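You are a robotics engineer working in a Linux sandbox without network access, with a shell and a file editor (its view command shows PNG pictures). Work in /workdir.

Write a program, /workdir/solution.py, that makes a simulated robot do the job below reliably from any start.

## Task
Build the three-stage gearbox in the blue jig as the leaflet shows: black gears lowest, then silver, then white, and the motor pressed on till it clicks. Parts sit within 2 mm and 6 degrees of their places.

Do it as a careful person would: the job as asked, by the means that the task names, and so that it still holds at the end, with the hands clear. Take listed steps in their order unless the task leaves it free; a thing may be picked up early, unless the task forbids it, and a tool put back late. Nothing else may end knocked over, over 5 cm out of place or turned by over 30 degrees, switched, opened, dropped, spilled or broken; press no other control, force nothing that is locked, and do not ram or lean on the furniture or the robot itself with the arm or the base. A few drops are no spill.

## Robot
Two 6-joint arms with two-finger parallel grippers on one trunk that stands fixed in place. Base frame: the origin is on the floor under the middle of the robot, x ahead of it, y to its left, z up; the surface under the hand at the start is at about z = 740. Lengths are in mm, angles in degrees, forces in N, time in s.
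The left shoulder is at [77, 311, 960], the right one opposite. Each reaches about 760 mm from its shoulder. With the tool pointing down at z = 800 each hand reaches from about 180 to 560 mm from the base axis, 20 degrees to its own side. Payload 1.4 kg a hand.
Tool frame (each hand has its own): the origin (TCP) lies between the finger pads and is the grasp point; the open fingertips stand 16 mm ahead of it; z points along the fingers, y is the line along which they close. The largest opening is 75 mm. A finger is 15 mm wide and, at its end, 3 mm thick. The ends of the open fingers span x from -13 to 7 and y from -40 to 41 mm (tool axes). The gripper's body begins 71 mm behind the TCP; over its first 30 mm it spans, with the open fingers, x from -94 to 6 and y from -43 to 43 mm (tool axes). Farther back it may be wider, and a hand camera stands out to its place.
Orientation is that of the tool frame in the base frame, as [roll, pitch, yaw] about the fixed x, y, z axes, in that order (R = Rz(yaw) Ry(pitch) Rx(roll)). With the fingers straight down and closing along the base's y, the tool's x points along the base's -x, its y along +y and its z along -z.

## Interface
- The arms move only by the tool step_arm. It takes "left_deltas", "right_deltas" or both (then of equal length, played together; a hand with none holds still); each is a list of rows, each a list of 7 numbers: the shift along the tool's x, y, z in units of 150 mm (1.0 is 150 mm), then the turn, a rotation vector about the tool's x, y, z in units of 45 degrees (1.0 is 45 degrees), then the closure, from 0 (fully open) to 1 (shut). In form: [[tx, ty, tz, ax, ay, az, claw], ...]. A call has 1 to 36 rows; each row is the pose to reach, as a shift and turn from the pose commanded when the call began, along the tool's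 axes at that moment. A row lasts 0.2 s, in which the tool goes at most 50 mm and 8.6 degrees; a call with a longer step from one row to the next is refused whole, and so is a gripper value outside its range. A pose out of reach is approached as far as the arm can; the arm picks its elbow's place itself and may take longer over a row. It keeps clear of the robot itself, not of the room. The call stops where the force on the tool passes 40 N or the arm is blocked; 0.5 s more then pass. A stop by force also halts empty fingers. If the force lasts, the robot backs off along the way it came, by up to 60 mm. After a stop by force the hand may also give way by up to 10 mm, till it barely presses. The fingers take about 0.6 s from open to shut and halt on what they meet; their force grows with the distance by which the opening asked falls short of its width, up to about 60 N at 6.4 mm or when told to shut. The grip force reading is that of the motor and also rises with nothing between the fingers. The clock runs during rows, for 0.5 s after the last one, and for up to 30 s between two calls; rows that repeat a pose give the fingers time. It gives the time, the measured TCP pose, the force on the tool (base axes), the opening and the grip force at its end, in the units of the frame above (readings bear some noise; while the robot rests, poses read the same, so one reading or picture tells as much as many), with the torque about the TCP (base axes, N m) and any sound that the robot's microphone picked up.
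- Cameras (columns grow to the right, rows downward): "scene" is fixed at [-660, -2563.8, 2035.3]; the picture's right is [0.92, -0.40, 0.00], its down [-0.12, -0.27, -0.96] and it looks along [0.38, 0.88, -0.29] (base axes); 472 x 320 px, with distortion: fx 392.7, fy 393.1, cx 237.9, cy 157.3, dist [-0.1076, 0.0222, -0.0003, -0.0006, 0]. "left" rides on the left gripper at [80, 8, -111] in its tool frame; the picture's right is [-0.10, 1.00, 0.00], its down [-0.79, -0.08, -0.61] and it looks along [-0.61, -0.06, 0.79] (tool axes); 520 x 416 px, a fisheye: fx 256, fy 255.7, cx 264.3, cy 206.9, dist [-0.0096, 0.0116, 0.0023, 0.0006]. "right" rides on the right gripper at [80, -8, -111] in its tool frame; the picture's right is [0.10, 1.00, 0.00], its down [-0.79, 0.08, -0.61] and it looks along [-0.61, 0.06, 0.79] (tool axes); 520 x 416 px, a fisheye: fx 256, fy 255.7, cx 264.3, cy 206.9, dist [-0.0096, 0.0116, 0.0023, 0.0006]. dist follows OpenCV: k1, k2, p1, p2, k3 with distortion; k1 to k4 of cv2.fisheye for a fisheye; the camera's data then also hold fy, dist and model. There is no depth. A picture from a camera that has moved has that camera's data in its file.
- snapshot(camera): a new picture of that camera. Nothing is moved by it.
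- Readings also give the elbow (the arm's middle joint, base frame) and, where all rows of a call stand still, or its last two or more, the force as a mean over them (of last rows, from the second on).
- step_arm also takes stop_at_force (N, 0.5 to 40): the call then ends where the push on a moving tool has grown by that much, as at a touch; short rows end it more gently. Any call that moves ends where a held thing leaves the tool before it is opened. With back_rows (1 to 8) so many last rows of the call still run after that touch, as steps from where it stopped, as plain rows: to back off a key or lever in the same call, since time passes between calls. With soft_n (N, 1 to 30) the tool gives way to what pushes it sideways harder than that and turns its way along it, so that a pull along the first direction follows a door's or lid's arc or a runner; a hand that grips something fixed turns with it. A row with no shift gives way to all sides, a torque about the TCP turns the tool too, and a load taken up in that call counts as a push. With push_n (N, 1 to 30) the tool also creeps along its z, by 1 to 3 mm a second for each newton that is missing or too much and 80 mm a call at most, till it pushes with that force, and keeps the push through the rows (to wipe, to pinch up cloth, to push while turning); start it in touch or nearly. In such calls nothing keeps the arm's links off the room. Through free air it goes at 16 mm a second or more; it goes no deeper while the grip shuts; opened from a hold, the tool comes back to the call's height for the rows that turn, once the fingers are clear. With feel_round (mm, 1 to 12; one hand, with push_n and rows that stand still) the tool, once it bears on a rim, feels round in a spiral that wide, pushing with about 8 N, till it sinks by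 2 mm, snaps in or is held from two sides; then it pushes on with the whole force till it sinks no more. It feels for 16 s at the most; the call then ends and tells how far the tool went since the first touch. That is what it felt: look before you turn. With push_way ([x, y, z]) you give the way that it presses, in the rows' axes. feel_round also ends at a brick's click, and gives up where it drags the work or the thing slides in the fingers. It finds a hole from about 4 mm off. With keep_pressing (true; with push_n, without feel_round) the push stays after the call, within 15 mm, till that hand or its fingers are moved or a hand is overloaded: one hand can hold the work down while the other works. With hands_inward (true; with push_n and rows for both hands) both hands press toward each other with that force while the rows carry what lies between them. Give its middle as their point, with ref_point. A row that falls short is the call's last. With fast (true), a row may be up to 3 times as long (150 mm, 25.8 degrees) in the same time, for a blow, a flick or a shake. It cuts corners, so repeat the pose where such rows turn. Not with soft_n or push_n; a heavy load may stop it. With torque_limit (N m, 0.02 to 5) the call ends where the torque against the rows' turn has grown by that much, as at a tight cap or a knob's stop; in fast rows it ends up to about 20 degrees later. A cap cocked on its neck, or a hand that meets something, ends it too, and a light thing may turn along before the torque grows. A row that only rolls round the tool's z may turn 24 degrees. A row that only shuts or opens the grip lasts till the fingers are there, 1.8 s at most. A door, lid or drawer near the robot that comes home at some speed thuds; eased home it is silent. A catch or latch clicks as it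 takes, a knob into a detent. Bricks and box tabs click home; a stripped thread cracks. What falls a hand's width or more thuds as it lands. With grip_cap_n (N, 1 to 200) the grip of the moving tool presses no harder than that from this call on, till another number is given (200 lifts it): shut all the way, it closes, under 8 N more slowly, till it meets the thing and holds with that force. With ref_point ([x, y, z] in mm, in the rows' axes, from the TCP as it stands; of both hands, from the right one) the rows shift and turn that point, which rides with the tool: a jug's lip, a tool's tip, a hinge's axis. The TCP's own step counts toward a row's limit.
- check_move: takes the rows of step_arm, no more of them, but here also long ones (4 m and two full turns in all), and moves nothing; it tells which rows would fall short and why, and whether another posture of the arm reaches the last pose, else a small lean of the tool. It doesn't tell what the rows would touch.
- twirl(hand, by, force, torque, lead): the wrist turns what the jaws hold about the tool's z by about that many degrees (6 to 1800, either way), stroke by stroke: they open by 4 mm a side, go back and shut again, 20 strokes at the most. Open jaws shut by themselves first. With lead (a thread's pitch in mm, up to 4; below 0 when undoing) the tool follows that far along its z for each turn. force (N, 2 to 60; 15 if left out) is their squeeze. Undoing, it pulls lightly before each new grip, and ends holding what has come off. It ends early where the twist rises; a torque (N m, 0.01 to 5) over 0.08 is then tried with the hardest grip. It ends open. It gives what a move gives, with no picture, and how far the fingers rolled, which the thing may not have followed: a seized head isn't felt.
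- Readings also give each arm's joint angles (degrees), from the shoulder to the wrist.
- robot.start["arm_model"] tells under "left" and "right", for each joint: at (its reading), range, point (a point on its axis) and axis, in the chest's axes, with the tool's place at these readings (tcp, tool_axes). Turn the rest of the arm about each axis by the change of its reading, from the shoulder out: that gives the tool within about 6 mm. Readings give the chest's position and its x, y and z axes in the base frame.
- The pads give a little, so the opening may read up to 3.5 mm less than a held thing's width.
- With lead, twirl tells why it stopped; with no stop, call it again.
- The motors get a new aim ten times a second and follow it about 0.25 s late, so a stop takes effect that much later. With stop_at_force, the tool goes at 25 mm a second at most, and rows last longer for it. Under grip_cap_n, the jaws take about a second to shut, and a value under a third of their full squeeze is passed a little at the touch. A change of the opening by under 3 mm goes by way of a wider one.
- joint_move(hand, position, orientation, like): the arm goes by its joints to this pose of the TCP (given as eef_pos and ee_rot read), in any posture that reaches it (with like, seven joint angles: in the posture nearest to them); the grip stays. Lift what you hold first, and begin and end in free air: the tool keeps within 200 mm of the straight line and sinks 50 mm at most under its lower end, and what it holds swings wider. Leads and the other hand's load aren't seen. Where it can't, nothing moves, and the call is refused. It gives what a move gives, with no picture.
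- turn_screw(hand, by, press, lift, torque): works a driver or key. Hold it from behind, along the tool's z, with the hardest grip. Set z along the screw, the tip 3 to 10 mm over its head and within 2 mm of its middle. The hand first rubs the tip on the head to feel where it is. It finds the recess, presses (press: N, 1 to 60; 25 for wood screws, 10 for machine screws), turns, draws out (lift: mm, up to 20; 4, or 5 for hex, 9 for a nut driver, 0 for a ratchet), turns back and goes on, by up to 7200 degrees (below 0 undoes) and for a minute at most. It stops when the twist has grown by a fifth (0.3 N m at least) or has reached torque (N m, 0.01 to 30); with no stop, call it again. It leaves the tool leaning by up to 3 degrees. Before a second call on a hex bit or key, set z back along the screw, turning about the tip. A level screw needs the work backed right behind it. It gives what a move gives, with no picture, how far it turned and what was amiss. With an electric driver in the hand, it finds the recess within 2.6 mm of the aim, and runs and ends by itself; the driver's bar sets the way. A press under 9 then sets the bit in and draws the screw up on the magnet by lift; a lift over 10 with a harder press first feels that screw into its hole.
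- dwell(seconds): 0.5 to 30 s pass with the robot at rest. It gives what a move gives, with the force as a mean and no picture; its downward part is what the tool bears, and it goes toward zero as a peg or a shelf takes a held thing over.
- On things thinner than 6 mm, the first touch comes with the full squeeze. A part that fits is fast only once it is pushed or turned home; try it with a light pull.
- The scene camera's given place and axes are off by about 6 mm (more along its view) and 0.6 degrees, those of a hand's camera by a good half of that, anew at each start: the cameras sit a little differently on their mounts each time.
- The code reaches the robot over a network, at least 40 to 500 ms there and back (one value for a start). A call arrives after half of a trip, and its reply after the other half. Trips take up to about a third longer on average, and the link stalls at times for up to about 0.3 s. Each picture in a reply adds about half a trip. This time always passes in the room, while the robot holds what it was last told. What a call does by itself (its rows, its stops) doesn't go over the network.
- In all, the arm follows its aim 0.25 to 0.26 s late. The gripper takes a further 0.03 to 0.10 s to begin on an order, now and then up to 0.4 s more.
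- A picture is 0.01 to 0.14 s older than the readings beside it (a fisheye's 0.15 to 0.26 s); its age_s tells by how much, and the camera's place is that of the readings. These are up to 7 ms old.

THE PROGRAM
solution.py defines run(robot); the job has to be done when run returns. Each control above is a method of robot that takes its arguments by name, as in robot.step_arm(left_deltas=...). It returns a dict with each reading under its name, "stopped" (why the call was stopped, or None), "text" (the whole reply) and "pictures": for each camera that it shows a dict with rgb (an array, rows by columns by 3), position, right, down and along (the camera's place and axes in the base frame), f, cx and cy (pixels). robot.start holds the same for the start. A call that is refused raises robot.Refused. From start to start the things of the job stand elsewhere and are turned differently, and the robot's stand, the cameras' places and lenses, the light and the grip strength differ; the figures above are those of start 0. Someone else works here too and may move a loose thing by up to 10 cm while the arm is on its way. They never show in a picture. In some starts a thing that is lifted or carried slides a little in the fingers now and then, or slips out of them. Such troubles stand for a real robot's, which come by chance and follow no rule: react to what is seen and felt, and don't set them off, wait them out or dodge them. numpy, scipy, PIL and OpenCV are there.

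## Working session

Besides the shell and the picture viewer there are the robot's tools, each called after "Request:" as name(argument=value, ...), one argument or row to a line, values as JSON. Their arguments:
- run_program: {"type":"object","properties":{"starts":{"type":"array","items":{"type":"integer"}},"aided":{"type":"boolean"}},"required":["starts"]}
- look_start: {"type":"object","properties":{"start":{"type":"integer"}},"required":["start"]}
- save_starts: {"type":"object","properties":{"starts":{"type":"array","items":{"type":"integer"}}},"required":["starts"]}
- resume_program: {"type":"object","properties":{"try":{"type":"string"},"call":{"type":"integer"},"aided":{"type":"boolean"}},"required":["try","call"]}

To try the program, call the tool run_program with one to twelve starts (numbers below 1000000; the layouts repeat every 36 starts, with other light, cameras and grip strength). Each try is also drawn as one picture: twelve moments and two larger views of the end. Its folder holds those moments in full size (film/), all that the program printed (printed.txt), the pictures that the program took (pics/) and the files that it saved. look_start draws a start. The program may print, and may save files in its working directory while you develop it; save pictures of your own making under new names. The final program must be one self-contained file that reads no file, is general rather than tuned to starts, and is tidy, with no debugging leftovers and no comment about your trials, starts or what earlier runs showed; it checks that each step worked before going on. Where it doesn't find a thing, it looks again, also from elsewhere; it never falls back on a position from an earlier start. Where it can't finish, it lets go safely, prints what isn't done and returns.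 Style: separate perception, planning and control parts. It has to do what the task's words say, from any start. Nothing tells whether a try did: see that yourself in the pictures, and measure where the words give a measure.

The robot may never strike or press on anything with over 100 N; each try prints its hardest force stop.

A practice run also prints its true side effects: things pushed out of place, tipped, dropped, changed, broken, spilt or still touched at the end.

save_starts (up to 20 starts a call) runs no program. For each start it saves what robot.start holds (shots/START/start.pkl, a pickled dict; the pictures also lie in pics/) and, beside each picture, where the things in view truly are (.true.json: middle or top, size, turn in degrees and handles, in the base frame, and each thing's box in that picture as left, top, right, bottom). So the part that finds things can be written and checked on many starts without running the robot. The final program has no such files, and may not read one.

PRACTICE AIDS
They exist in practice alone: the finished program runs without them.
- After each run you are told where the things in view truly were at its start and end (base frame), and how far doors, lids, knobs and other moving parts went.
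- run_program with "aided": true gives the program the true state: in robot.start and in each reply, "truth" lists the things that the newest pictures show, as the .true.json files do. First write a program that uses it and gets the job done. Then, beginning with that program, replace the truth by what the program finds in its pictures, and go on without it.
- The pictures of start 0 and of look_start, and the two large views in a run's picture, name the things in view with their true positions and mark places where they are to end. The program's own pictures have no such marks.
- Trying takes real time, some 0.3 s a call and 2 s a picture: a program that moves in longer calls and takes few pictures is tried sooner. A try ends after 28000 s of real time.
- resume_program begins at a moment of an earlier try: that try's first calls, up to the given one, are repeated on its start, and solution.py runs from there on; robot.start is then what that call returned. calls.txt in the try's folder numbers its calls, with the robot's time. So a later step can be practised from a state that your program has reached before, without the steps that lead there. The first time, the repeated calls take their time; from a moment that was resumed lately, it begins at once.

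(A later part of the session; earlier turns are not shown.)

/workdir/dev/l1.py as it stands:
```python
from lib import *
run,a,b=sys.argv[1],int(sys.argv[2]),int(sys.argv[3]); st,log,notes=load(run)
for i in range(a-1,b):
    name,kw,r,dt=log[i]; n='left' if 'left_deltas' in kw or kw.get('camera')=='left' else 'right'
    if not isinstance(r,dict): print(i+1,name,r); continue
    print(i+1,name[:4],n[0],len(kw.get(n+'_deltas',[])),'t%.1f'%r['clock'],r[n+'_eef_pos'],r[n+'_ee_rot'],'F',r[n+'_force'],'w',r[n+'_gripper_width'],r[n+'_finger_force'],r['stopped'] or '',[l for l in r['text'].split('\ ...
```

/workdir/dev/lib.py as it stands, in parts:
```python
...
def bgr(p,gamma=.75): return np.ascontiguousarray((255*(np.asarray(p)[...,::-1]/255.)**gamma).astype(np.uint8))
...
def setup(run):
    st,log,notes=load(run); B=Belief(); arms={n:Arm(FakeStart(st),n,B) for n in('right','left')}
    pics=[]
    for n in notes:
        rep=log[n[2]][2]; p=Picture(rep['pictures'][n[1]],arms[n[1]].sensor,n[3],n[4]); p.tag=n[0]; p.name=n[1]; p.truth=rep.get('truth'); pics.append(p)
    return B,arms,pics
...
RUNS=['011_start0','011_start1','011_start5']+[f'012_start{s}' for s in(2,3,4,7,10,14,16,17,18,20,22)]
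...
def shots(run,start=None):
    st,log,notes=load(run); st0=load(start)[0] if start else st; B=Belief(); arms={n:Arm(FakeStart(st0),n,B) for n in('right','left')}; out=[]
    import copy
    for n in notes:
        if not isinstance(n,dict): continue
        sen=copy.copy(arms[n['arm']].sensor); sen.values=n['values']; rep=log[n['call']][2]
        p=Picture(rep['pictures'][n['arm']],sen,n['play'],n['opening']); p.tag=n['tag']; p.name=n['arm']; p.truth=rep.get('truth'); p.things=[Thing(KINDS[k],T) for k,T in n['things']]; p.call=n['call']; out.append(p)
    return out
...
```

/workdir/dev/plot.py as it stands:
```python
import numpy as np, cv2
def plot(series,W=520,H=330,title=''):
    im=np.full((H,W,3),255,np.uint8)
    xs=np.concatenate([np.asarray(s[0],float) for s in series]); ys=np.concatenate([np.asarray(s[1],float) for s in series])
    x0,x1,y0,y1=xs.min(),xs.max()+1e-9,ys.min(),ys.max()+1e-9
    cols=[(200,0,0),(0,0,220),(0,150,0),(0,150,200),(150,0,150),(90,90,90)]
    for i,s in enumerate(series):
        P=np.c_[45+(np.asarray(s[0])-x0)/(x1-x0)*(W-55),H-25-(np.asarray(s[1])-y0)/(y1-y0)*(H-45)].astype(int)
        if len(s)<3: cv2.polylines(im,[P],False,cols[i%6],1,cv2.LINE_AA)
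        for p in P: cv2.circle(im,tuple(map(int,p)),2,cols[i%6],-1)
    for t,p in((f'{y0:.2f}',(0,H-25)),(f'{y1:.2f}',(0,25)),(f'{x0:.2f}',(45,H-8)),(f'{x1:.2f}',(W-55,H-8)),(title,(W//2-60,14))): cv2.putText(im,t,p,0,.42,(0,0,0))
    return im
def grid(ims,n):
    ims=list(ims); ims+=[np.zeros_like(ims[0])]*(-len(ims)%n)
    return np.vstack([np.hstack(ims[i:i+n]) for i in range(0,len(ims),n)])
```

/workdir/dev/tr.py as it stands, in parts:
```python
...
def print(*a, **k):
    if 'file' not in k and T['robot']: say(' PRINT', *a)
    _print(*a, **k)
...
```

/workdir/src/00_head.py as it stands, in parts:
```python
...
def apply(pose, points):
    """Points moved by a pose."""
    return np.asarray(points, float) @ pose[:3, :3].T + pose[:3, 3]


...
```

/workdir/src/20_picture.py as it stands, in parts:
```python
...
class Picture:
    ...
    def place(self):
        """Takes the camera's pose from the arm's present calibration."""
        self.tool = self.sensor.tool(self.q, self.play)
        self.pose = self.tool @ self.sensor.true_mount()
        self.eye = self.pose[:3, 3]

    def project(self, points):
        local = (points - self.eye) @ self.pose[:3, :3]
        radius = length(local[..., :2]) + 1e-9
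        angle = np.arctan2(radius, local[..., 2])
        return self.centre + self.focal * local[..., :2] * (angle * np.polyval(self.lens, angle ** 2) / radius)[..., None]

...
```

View /workdir/view/a.png

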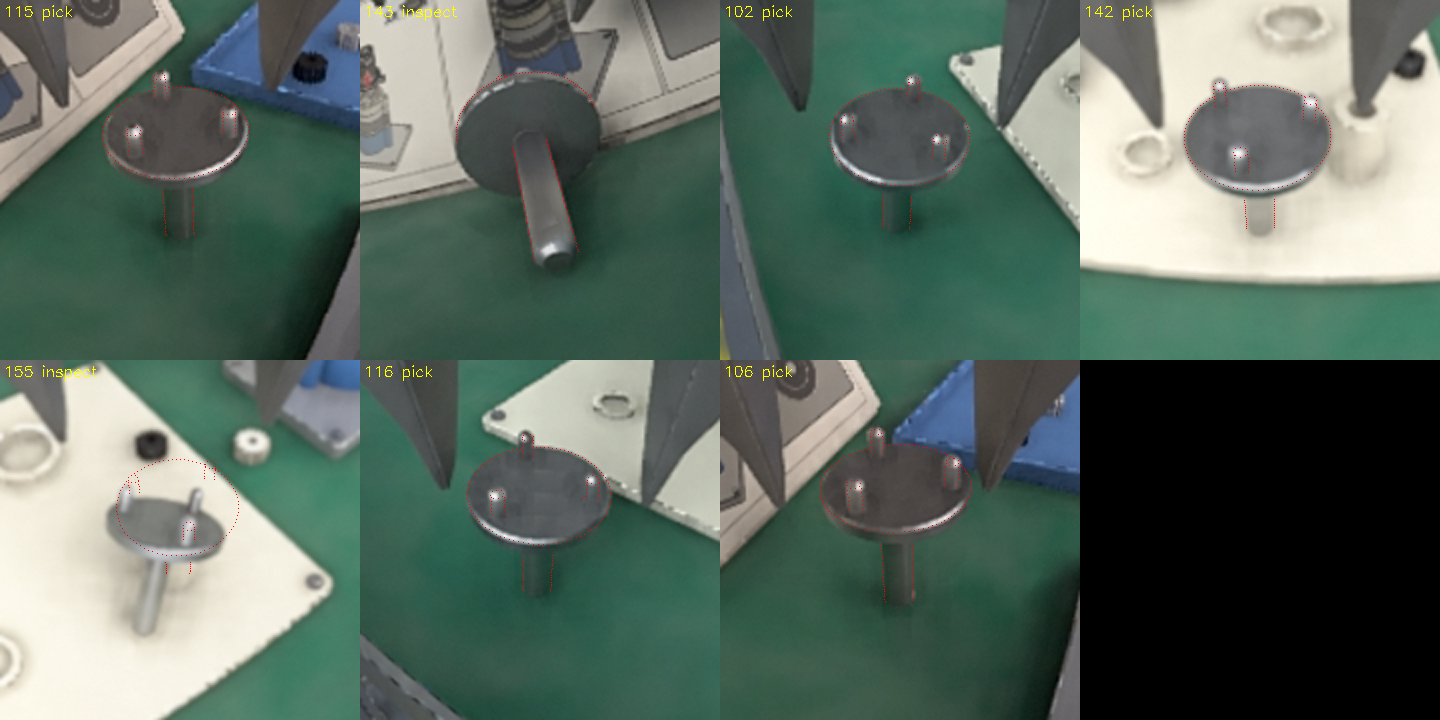

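```bash
cd /workdir/dev; sed -i "s/    print(i+1,name\[:4\]/    if name=='snapshot': continue\n    print(i+1,name[:4]/" l1.py; python3 l1.py 025_start14 102 108; python3 l1.py 025_start4 134 137; python3 l1.py 025_start0 144 147;  python3 l1.py 024_start14 121 123; grep -h "see pick spindle" -A7 ../runs/025_start{1,3,18,20}/trace.txt | grep -E "grip|dip|see pick" | cut -c1-130; grep -h "see insert spindle" ../runs/025_start{1,3,18,20}/trace.txt | grep TRUE| cut -c1-130;  grep -h "see pick carrier" -A9 ../runs/025_start{1,3,18,20}/trace.txt | grep -E "grip|dip|see pick" | cut -c1-130
```

```text
102 step r 9 t214.7 [308.2, 160.1, 821.0] [-179.1, 17.3, -116.2] F [2.6, 6.2, 1.0] w 57.3 0.0  []
104 step r 3 t216.4 [308.5, 161.0, 821.0] [-178.9, 17.5, -115.3] F [-0.2, 0.2, 0.2] w 57.3 0.1  []
105 step r 7 t218.5 [306.7, 158.9, 811.9] [-178.9, 16.5, -115.2] F [-4.3, -9.6, -0.4] w 57.3 0.1  []
106 step r 2 t220.0 [308.5, 159.5, 814.4] [-178.5, 16.7, -115.1] F [-3.7, -7.0, 0.1] w 36.5 0.0  []
107 step r 2 t222.2 [309.3, 159.0, 814.7] [-178.4, 16.7, -115.2] F [0.5, 0.1, -0.1] w 57.4 0.1  []
108 step r 2 t223.3 [309.3, 159.0, 814.7] [-178.4, 16.7, -115.2] F [1.0, 1.4, 0.9] w 57.4 0.1  []
134 step l 3 t270.5 [530.6, 22.6, 829.1] [-178.6, 27.3, 131.4] F [3.5, -1.7, -0.4] w 56.8 0.1  []
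135 step l 7 t272.6 [527.6, 23.7, 816.2] [-178.1, 26.1, 131.6] F [5.0, -2.1, 1.1] w 56.8 0.1  []
136 step l 2 t273.9 [528.3, 24.0, 816.5] [-178.1, 26.2, 131.6] F [6.8, -2.6, 1.6] w 36.9 0.2  []
137 step l 2 t275.1 [528.2, 24.4, 816.2] [-178.1, 26.1, 131.7] F [-3.0, 0.4, -0.4] w 56.8 0.1  []
144 step l 7 t276.7 [394.3, 202.6, 807.7] [-178.3, 16.5, -170.7] F [-0.9, 0.3, -0.2] w 56.8 0.1  []
145 step l 2 t277.9 [394.3, 202.4, 807.7] [-178.3, 16.5, -170.7] F [-1.4, -0.4, -0.3] w 41.9 46.7  []
146 step l 9 t280.4 [394.6, 203.7, 853.4] [-178.2, 16.8, -170.7] F [-0.5, 0.6, -1.6] w 41.9 46.9  []
147 step l 14 t282.8 [466.8, 62.6, 873.9] [-178.2, 15.0, 157.0] F [5.8, -4.3, -1.5] w 35.9 0.0 stopped in row 9 (left hand): the held thing left the tool; the commanded pose is now the measured one []
121 step r 3 t236.0 [306.8, 159.2, 810.7] [179.4, 16.3, -150.6] F [-2.8, -6.4, -1.9] w 57.4 0.1  []
122 step r 2 t237.3 [306.6, 159.0, 811.0] [179.4, 16.2, -150.6] F [2.4, 6.2, 0.7] w 41.8 41.9  []
123 step r 9 t240.0 [306.1, 157.2, 850.3] [179.8, 15.6, -150.4] F [2.1, 1.5, -1.0] w 41.8 42.0  []
 154      see pick spindle 0.78/3  [ 363.9 -279.7  740.1] yaw 10.0 tilt 0.3 TRUE ou [366.0, -279.0] z740 yaw -82 tilt 0
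 155     dip 7.9 -> 11.4  lack 0.39
 157     dip 11.0 -> 13.2  lack 0.29
 159     dip 10.5 -> 12.6  lack 0.19
 151      see pick spindle 0.80/3  [541.8 113.  739.4] yaw -48.0 tilt 0.5 TRUE ou [539.0, 109.0] z740 yaw 105 tilt 0
 153     dip 11.9 -> 11.3  lack 0.07
 154     grip 36.5 -> 41.2 40N [540.07 115.18 802.4 ]
 185      see pick spindle 0.83/16  [735.8 158.2 743. ] yaw 24.2 tilt 0.9 TRUE ou [733.0, 158.0] z740 yaw 177 tilt 0
 189     dip 15.6 -> 14.4  lack 0.23
 190     grip 36.5 -> 41.3 37N [728.32 160.22 804.61]
 196     dip 13.0 -> 11.8 [ 414.49 -273.78  799.72] lack 0.23
 197     grip 57.0 -> 57.3 0N [ 414.49 -273.78  799.72]
 204      see pick spindle 0.73/6  [ 420.5 -276.8  740.8] yaw -14.2 tilt 0.5 TRUE ou [422.0, -277.0] z740 yaw 135 tilt 0
 207     dip 8.2 -> 10.6  lack 0.19
 209     dip 11.9 -> 13.5  lack 0.09
 210     grip 36.5 -> 41.1 32N [ 419.22 -276.55  801.46]
 128      see pick spindle 0.64/9  [553.4 173.1 739.9] yaw -44.9 tilt 0.6 TRUE ou [551.0, 171.0] z740 yaw -16 tilt 0
 131     dip 11.9 -> 13.0  lack 0.32
 132     grip 36.5 -> 41.7 40N [553.39 172.8  801.13]
 165      see insert spindle 0.74/4  [ 425.  -151.2  813.6] yaw -3.6 tilt 0.8 TRUE ou [426.0, -149.0] z811 yaw -91 tilt 1
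 157      see insert spindle 0.91/13  [528.5  -2.2 819.4] yaw 1.8 tilt 1.0 TRUE ou [526.0, -4.0] z820 yaw 156 tilt 1
 213      see insert spindle 0.76/6  [523.2 -92.8 821. ] yaw -3.8 tilt 0.2 TRUE ou [527.0, -91.0] z819 yaw 145 tilt 2
 135      see insert spindle 0.62/1  [426.8  48.8 813.7] yaw -0.1 tilt 0.7 TRUE ou [427.0, 50.0] z815 yaw -91 tilt 2
 316      see pick carrier 0.73/15  [448.4  51.6 744. ] yaw 30.5 tilt 0.9 TRUE pl [445.0, 52.0] z746 yaw 68 tilt 0
 318     dip 9.0 -> 8.0  lack 0.47
 319     grip 36.5 -> 41.4 53N [448.52  52.4  771.81]
1030      see pick carrier 0.69/4  [346.3  54.4 746. ] yaw 29.3 tilt 0.3 TRUE pl [343.0, 55.0] z746 yaw -60 tilt 0
1032     dip 5.7 -> 7.8  lack 0.36
1034     dip 7.5 -> 9.3  lack 0.26
1035     grip 36.5 -> 41.7 52N [346.16  55.22 770.65]
 308      see pick carrier 0.73/5  [553.8 358.8 745.3] yaw -39.9 tilt 0.5 TRUE pl [554.0, 351.0] z746 yaw -137 tilt 0
 312     dip 9.9 -> 6.7  lack 0.30
 314     dip 8.4 -> 4.7  lack 0.47
 316     dip 8.3 -> 5.1  lack 0.61
 319     dip 7.7 -> 4.6  lack 0.74
 320     grip 36.5 -> 41.2 40N [552.24 358.1  775.34]
 546      see pick carrier 0.73/3  [369.6 337.7 741.9] yaw 13.8 tilt 0.5 TRUE pl [373.0, 333.0] z740 yaw 40 tilt 0
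 547     dip 7.4 -> 11.5  lack 0.64
 549     dip 12.3 -> 17.3  lack 0.54
 551     dip 10.9 -> 14.4  lack 0.44
 553     dip 12.5 -> 15.3  lack 0.34
 554     grip 36.5 -> 41.5 50N [364.14 337.69 765.93]
 260      see pick carrier 0.63/8  [358.6  12.9 740.6] yaw 0.8 tilt 0.9 TRUE pl [360.0, 15.0] z739 yaw -91 tilt 2
 261     dip 9.1 -> 10.0  lack 0.19
 262     grip 36.5 -> 41.1 31N [355.59  10.99 766.54]
 482      see pick carrier 0.75/8  [301.1 462.2 739.7] yaw 46.3 tilt 0.2 TRUE pl [301.0, 458.0] z740 yaw -165 tilt 0
 484     dip 12.5 -> 13.7  lack 0.10
 485     grip 36.5 -> 41.3 30N [301.61 463.14 764.76]
```

```bash
cd /workdir/dev; cat > f1.py <<'EOF'
from lib import *
ims=[]
for run,calls in (('025_start0',(140,156)),('025_start1',(316,)),('025_start14',(10,103)),('025_start3',(20,))):
    P={p.call+1:p for p in shots(run)}
    for c in calls:
        p=P[min(P,key=lambda k:abs(k-c))]; o=p.opening/2
        for s in(-1,1):
            pts=np.array([(7,s*o,16),(7,s*(o+3),16),(-3,s*o,16),(7,s*o,0),(7,s*(o+3+.42*16),0),(-22,s*o,0),(7,s*o,-20)]); uv=p.project(apply(p.tool,pts)); c0=np.round(uv[0]).astype(int)+(0,22); h=36; sc=5
            im=cv2.resize(bgr(p.rgb[c0[1]-h:c0[1]+h,c0[0]-h:c0[0]+h],.6),None,fx=sc,fy=sc,interpolation=cv2.INTER_CUBIC)
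            for u in (uv-c0+h+.5)*sc-.5: cv2.circle(im,tuple(np.round(u).astype(int)),2,(0,0,255),-1)
            im=np.ascontiguousarray(im[::-1,::-1]); cv2.putText(im,f'{run[9:]} {p.name} {p.opening}',(3,16),0,.5,(0,255,255),1); ims.append(im)
        print(run,p.name,p.sensor.values[6:12])
cv2.imwrite('/workdir/view/a.png',grid(ims,4))
EOF
python3 f1.py
```

```text
025_start0 left [-0.09  0.7  -2.99  0.05 -0.06  0.08]
025_start0 left [-0.11  0.62 -2.96  0.02 -0.06  0.07]
025_start1 right [ 3.2  -3.49 -2.66 -0.39 -0.21 -0.18]
025_start14 right [ 5.84 -1.35 -5.19 -0.02 -0.17  0.06]
025_start14 right [ 5.66 -1.42 -6.01  0.09 -0.19 -0.19]
025_start3 left [-0.61  0.43 -1.77  0.03 -0.07 -0.01]
```

View /workdir/view/a.png

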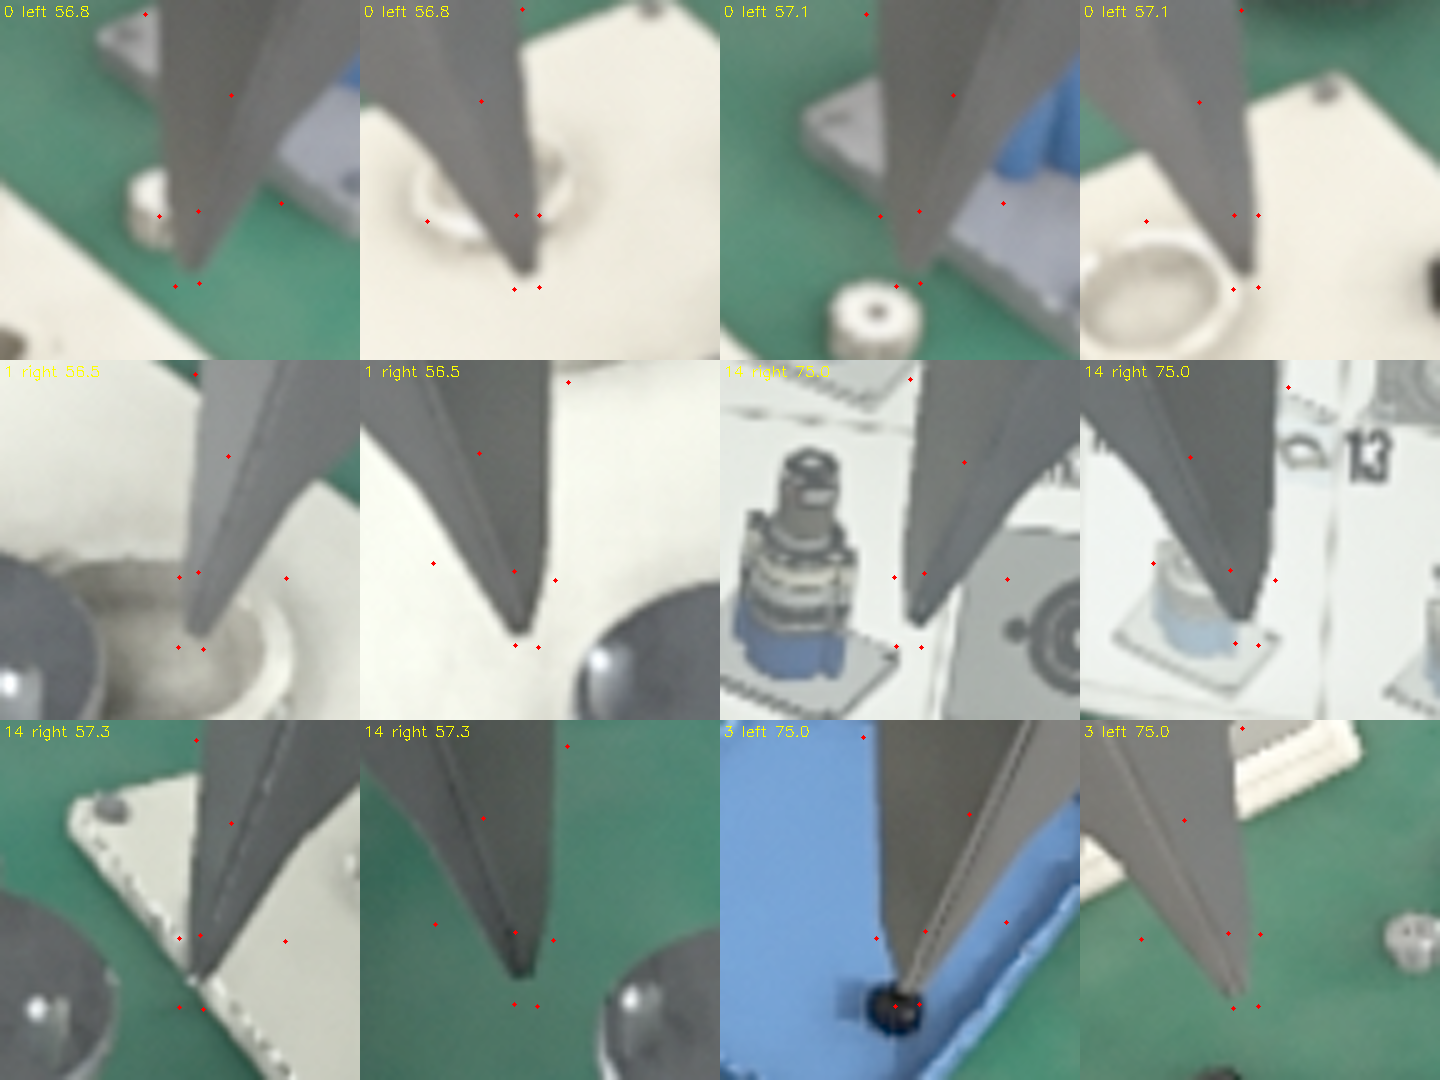

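```bash
cd /workdir/dev; cat > f2.py <<'EOF'
from lib import *
# per run and arm: the open fingers' mean edge picture
out={}
for run in RUNS:
    B,arms,pics=setup(run)
    for n,a in arms.items():
        P=[p for p in pics if p.name==n and p.opening>74]; a.sensor.values[:]=0
        p=P[0]; p.place(); med=np.median([q.contrast for q in P],0).astype(np.float32); rgb=np.median([q.rgb for q in P],0)
        g=np.array([np.sqrt((cv2.Sobel(q.contrast,-1,1,0)**2+cv2.Sobel(q.contrast,-1,0,1)**2).sum(2))/8 for q in P])
        out[run,n]=dict(rgb=rgb.astype(np.uint8),contrast=med,grad=np.median(g,0),mount=a.sensor.mount,focal=p.focal,centre=p.centre,lens=p.lens,n=len(P),opening=np.mean([q.opening for q in P]))
    for r in(run,): pass
pickle.dump(out,open('fingers.pkl','wb')); ims=[]
for k in list(out)[:4]:
    d=out[k]; p.focal,p.centre,p.lens,p.pose,p.eye=d['focal'],d['centre'],d['lens'],d['mount'],d['mount'][:3,3]; print(k,d['n'],d['opening'],d['mount'][:3,3])
    for s in(-1,1):
        c0=np.round(p.project(np.array([7,s*37.5,16.]))).astype(int)+(0,22); h=36
        ims.append(cv2.resize(bgr(d['rgb'][c0[1]-h:c0[1]+h,c0[0]-h:c0[0]+h],.6),None,fx=5,fy=5,interpolation=cv2.INTER_CUBIC)[::-1,::-1])
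cv2.imwrite('/workdir/view/a.png',grid(ims,4))
EOF
python3 f2.py
```

```text
('011_start0', 'right') 12 74.79999999999998 [  80.27   -8.51 -110.95]
('011_start0', 'left') 12 75.0 [  80.18    6.9  -110.85]
('011_start1', 'right') 12 74.79999999999998 [  81.11   -7.75 -111.11]
('011_start1', 'left') 12 74.89999999999999 [  81.05    8.67 -110.66]
```

View /workdir/view/a.png

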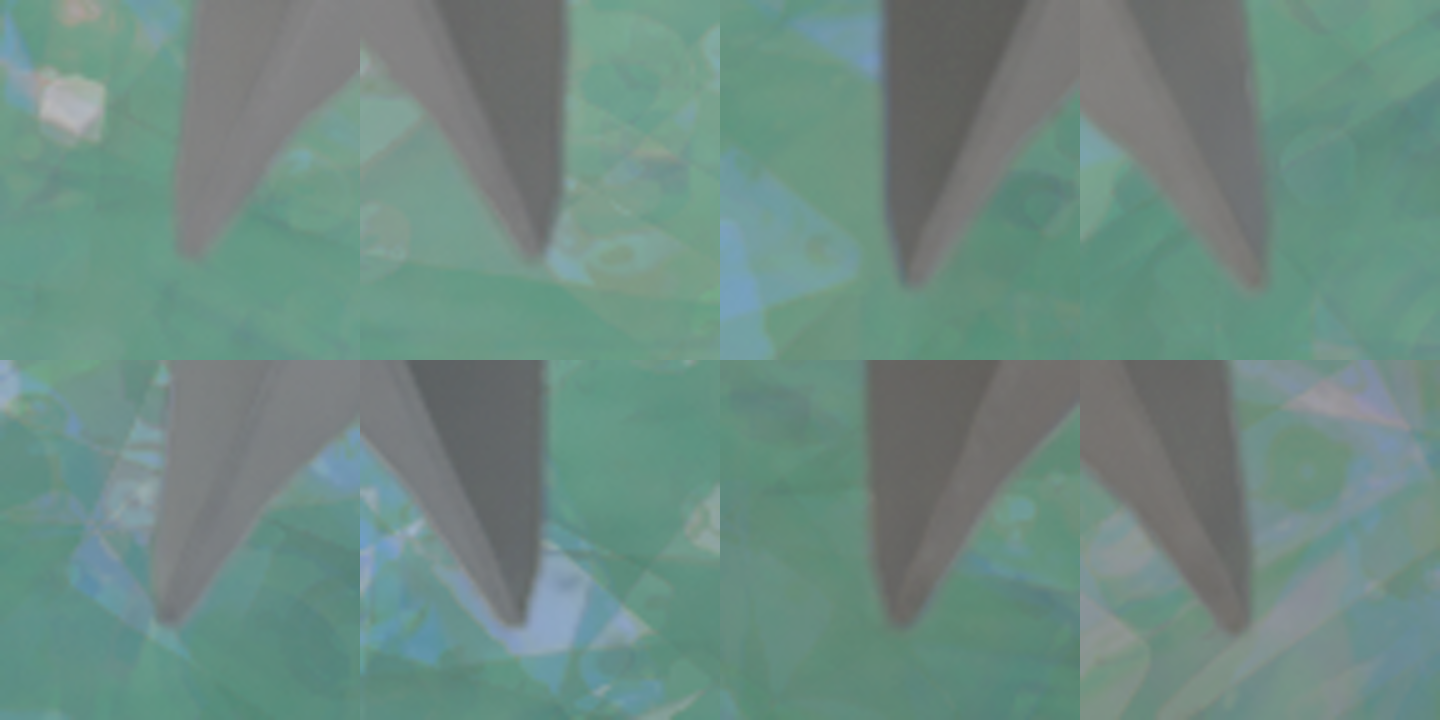

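```bash
cd /workdir; wc -l src/*.py dev/*.py; ls runs | tail -20
```

```text
   100 src/00_head.py
   140 src/10_solids.py
   130 src/11_things.py
    73 src/12_chain.py
    63 src/20_picture.py
   136 src/21_belief.py
   120 src/22_edges.py
   128 src/23_colours.py
   113 src/24_bench.py
   207 src/25_search.py
    62 src/30_space.py
   177 src/31_planner.py
   224 src/40_arm.py
   360 src/50_job.py
    11 dev/a2.py
    28 dev/a3.py
    38 dev/arm.py
    11 dev/b1.py
    45 dev/b2.py
    30 dev/base.py
     8 dev/build.py
    27 dev/c1.py
    14 dev/c2.py
    14 dev/c3.py
     8 dev/c4.py
    17 dev/c5.py
    32 dev/c6.py
    23 dev/c7.py
    28 dev/c8.py
    17 dev/cam.py
    26 dev/d1.py
    13 dev/d2.py
    12 dev/d3.py
     9 dev/d4.py
    14 dev/d5.py
    11 dev/e1.py
    30 dev/e2.py
    25 dev/e3.py
    59 dev/e4.py
    23 dev/e5.py
     4 dev/ed.py
   114 dev/edge.py
    13 dev/f1.py
    18 dev/f2.py
    18 dev/g1.py
    26 dev/g2.py
     5 dev/g3.py
    22 dev/g4.py
    36 dev/g5.py
    44 dev/g6.py
     6 dev/gfit.py
    31 dev/i1.py
    13 dev/k1.py
    31 dev/kin.py
     7 dev/l1.py
    61 dev/lib.py
     5 dev/m1.py
    17 dev/p1.py
    15 dev/plot.py
    18 dev/pu.py
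    38 dev/rec.py
    22 dev/s1.py
     7 dev/s2.py
     4 dev/sh.py
    10 dev/sheet.py
    10 dev/t1.py
     3 dev/t10.py
    13 dev/t2.py
    30 dev/t3.py
     4 dev/t4.py
    11 dev/t5.py
    14 dev/t6.py
    11 dev/t7.py
     4 dev/t8.py
     3 dev/t9.py
    84 dev/tr.py
     9 dev/truth.py
     6 dev/up.py
     8 dev/v1.py
    10 dev/v2.py
     6 dev/v3.py
    12 dev/v4.py
    14 dev/v5.py
     7 dev/v6.py
    36 dev/x1.py
    98 dev/x2.py
    14 dev/y.py
  3598 total
020_start1
020_start2
020_start3
021_start3
022_start0
022_start3
022_start4
023_start3
024_start1
024_start14
024_start20
024_start4
025_start0
025_start1
025_start14
025_start18
025_start20
025_start3
025_start4
025_start7
```

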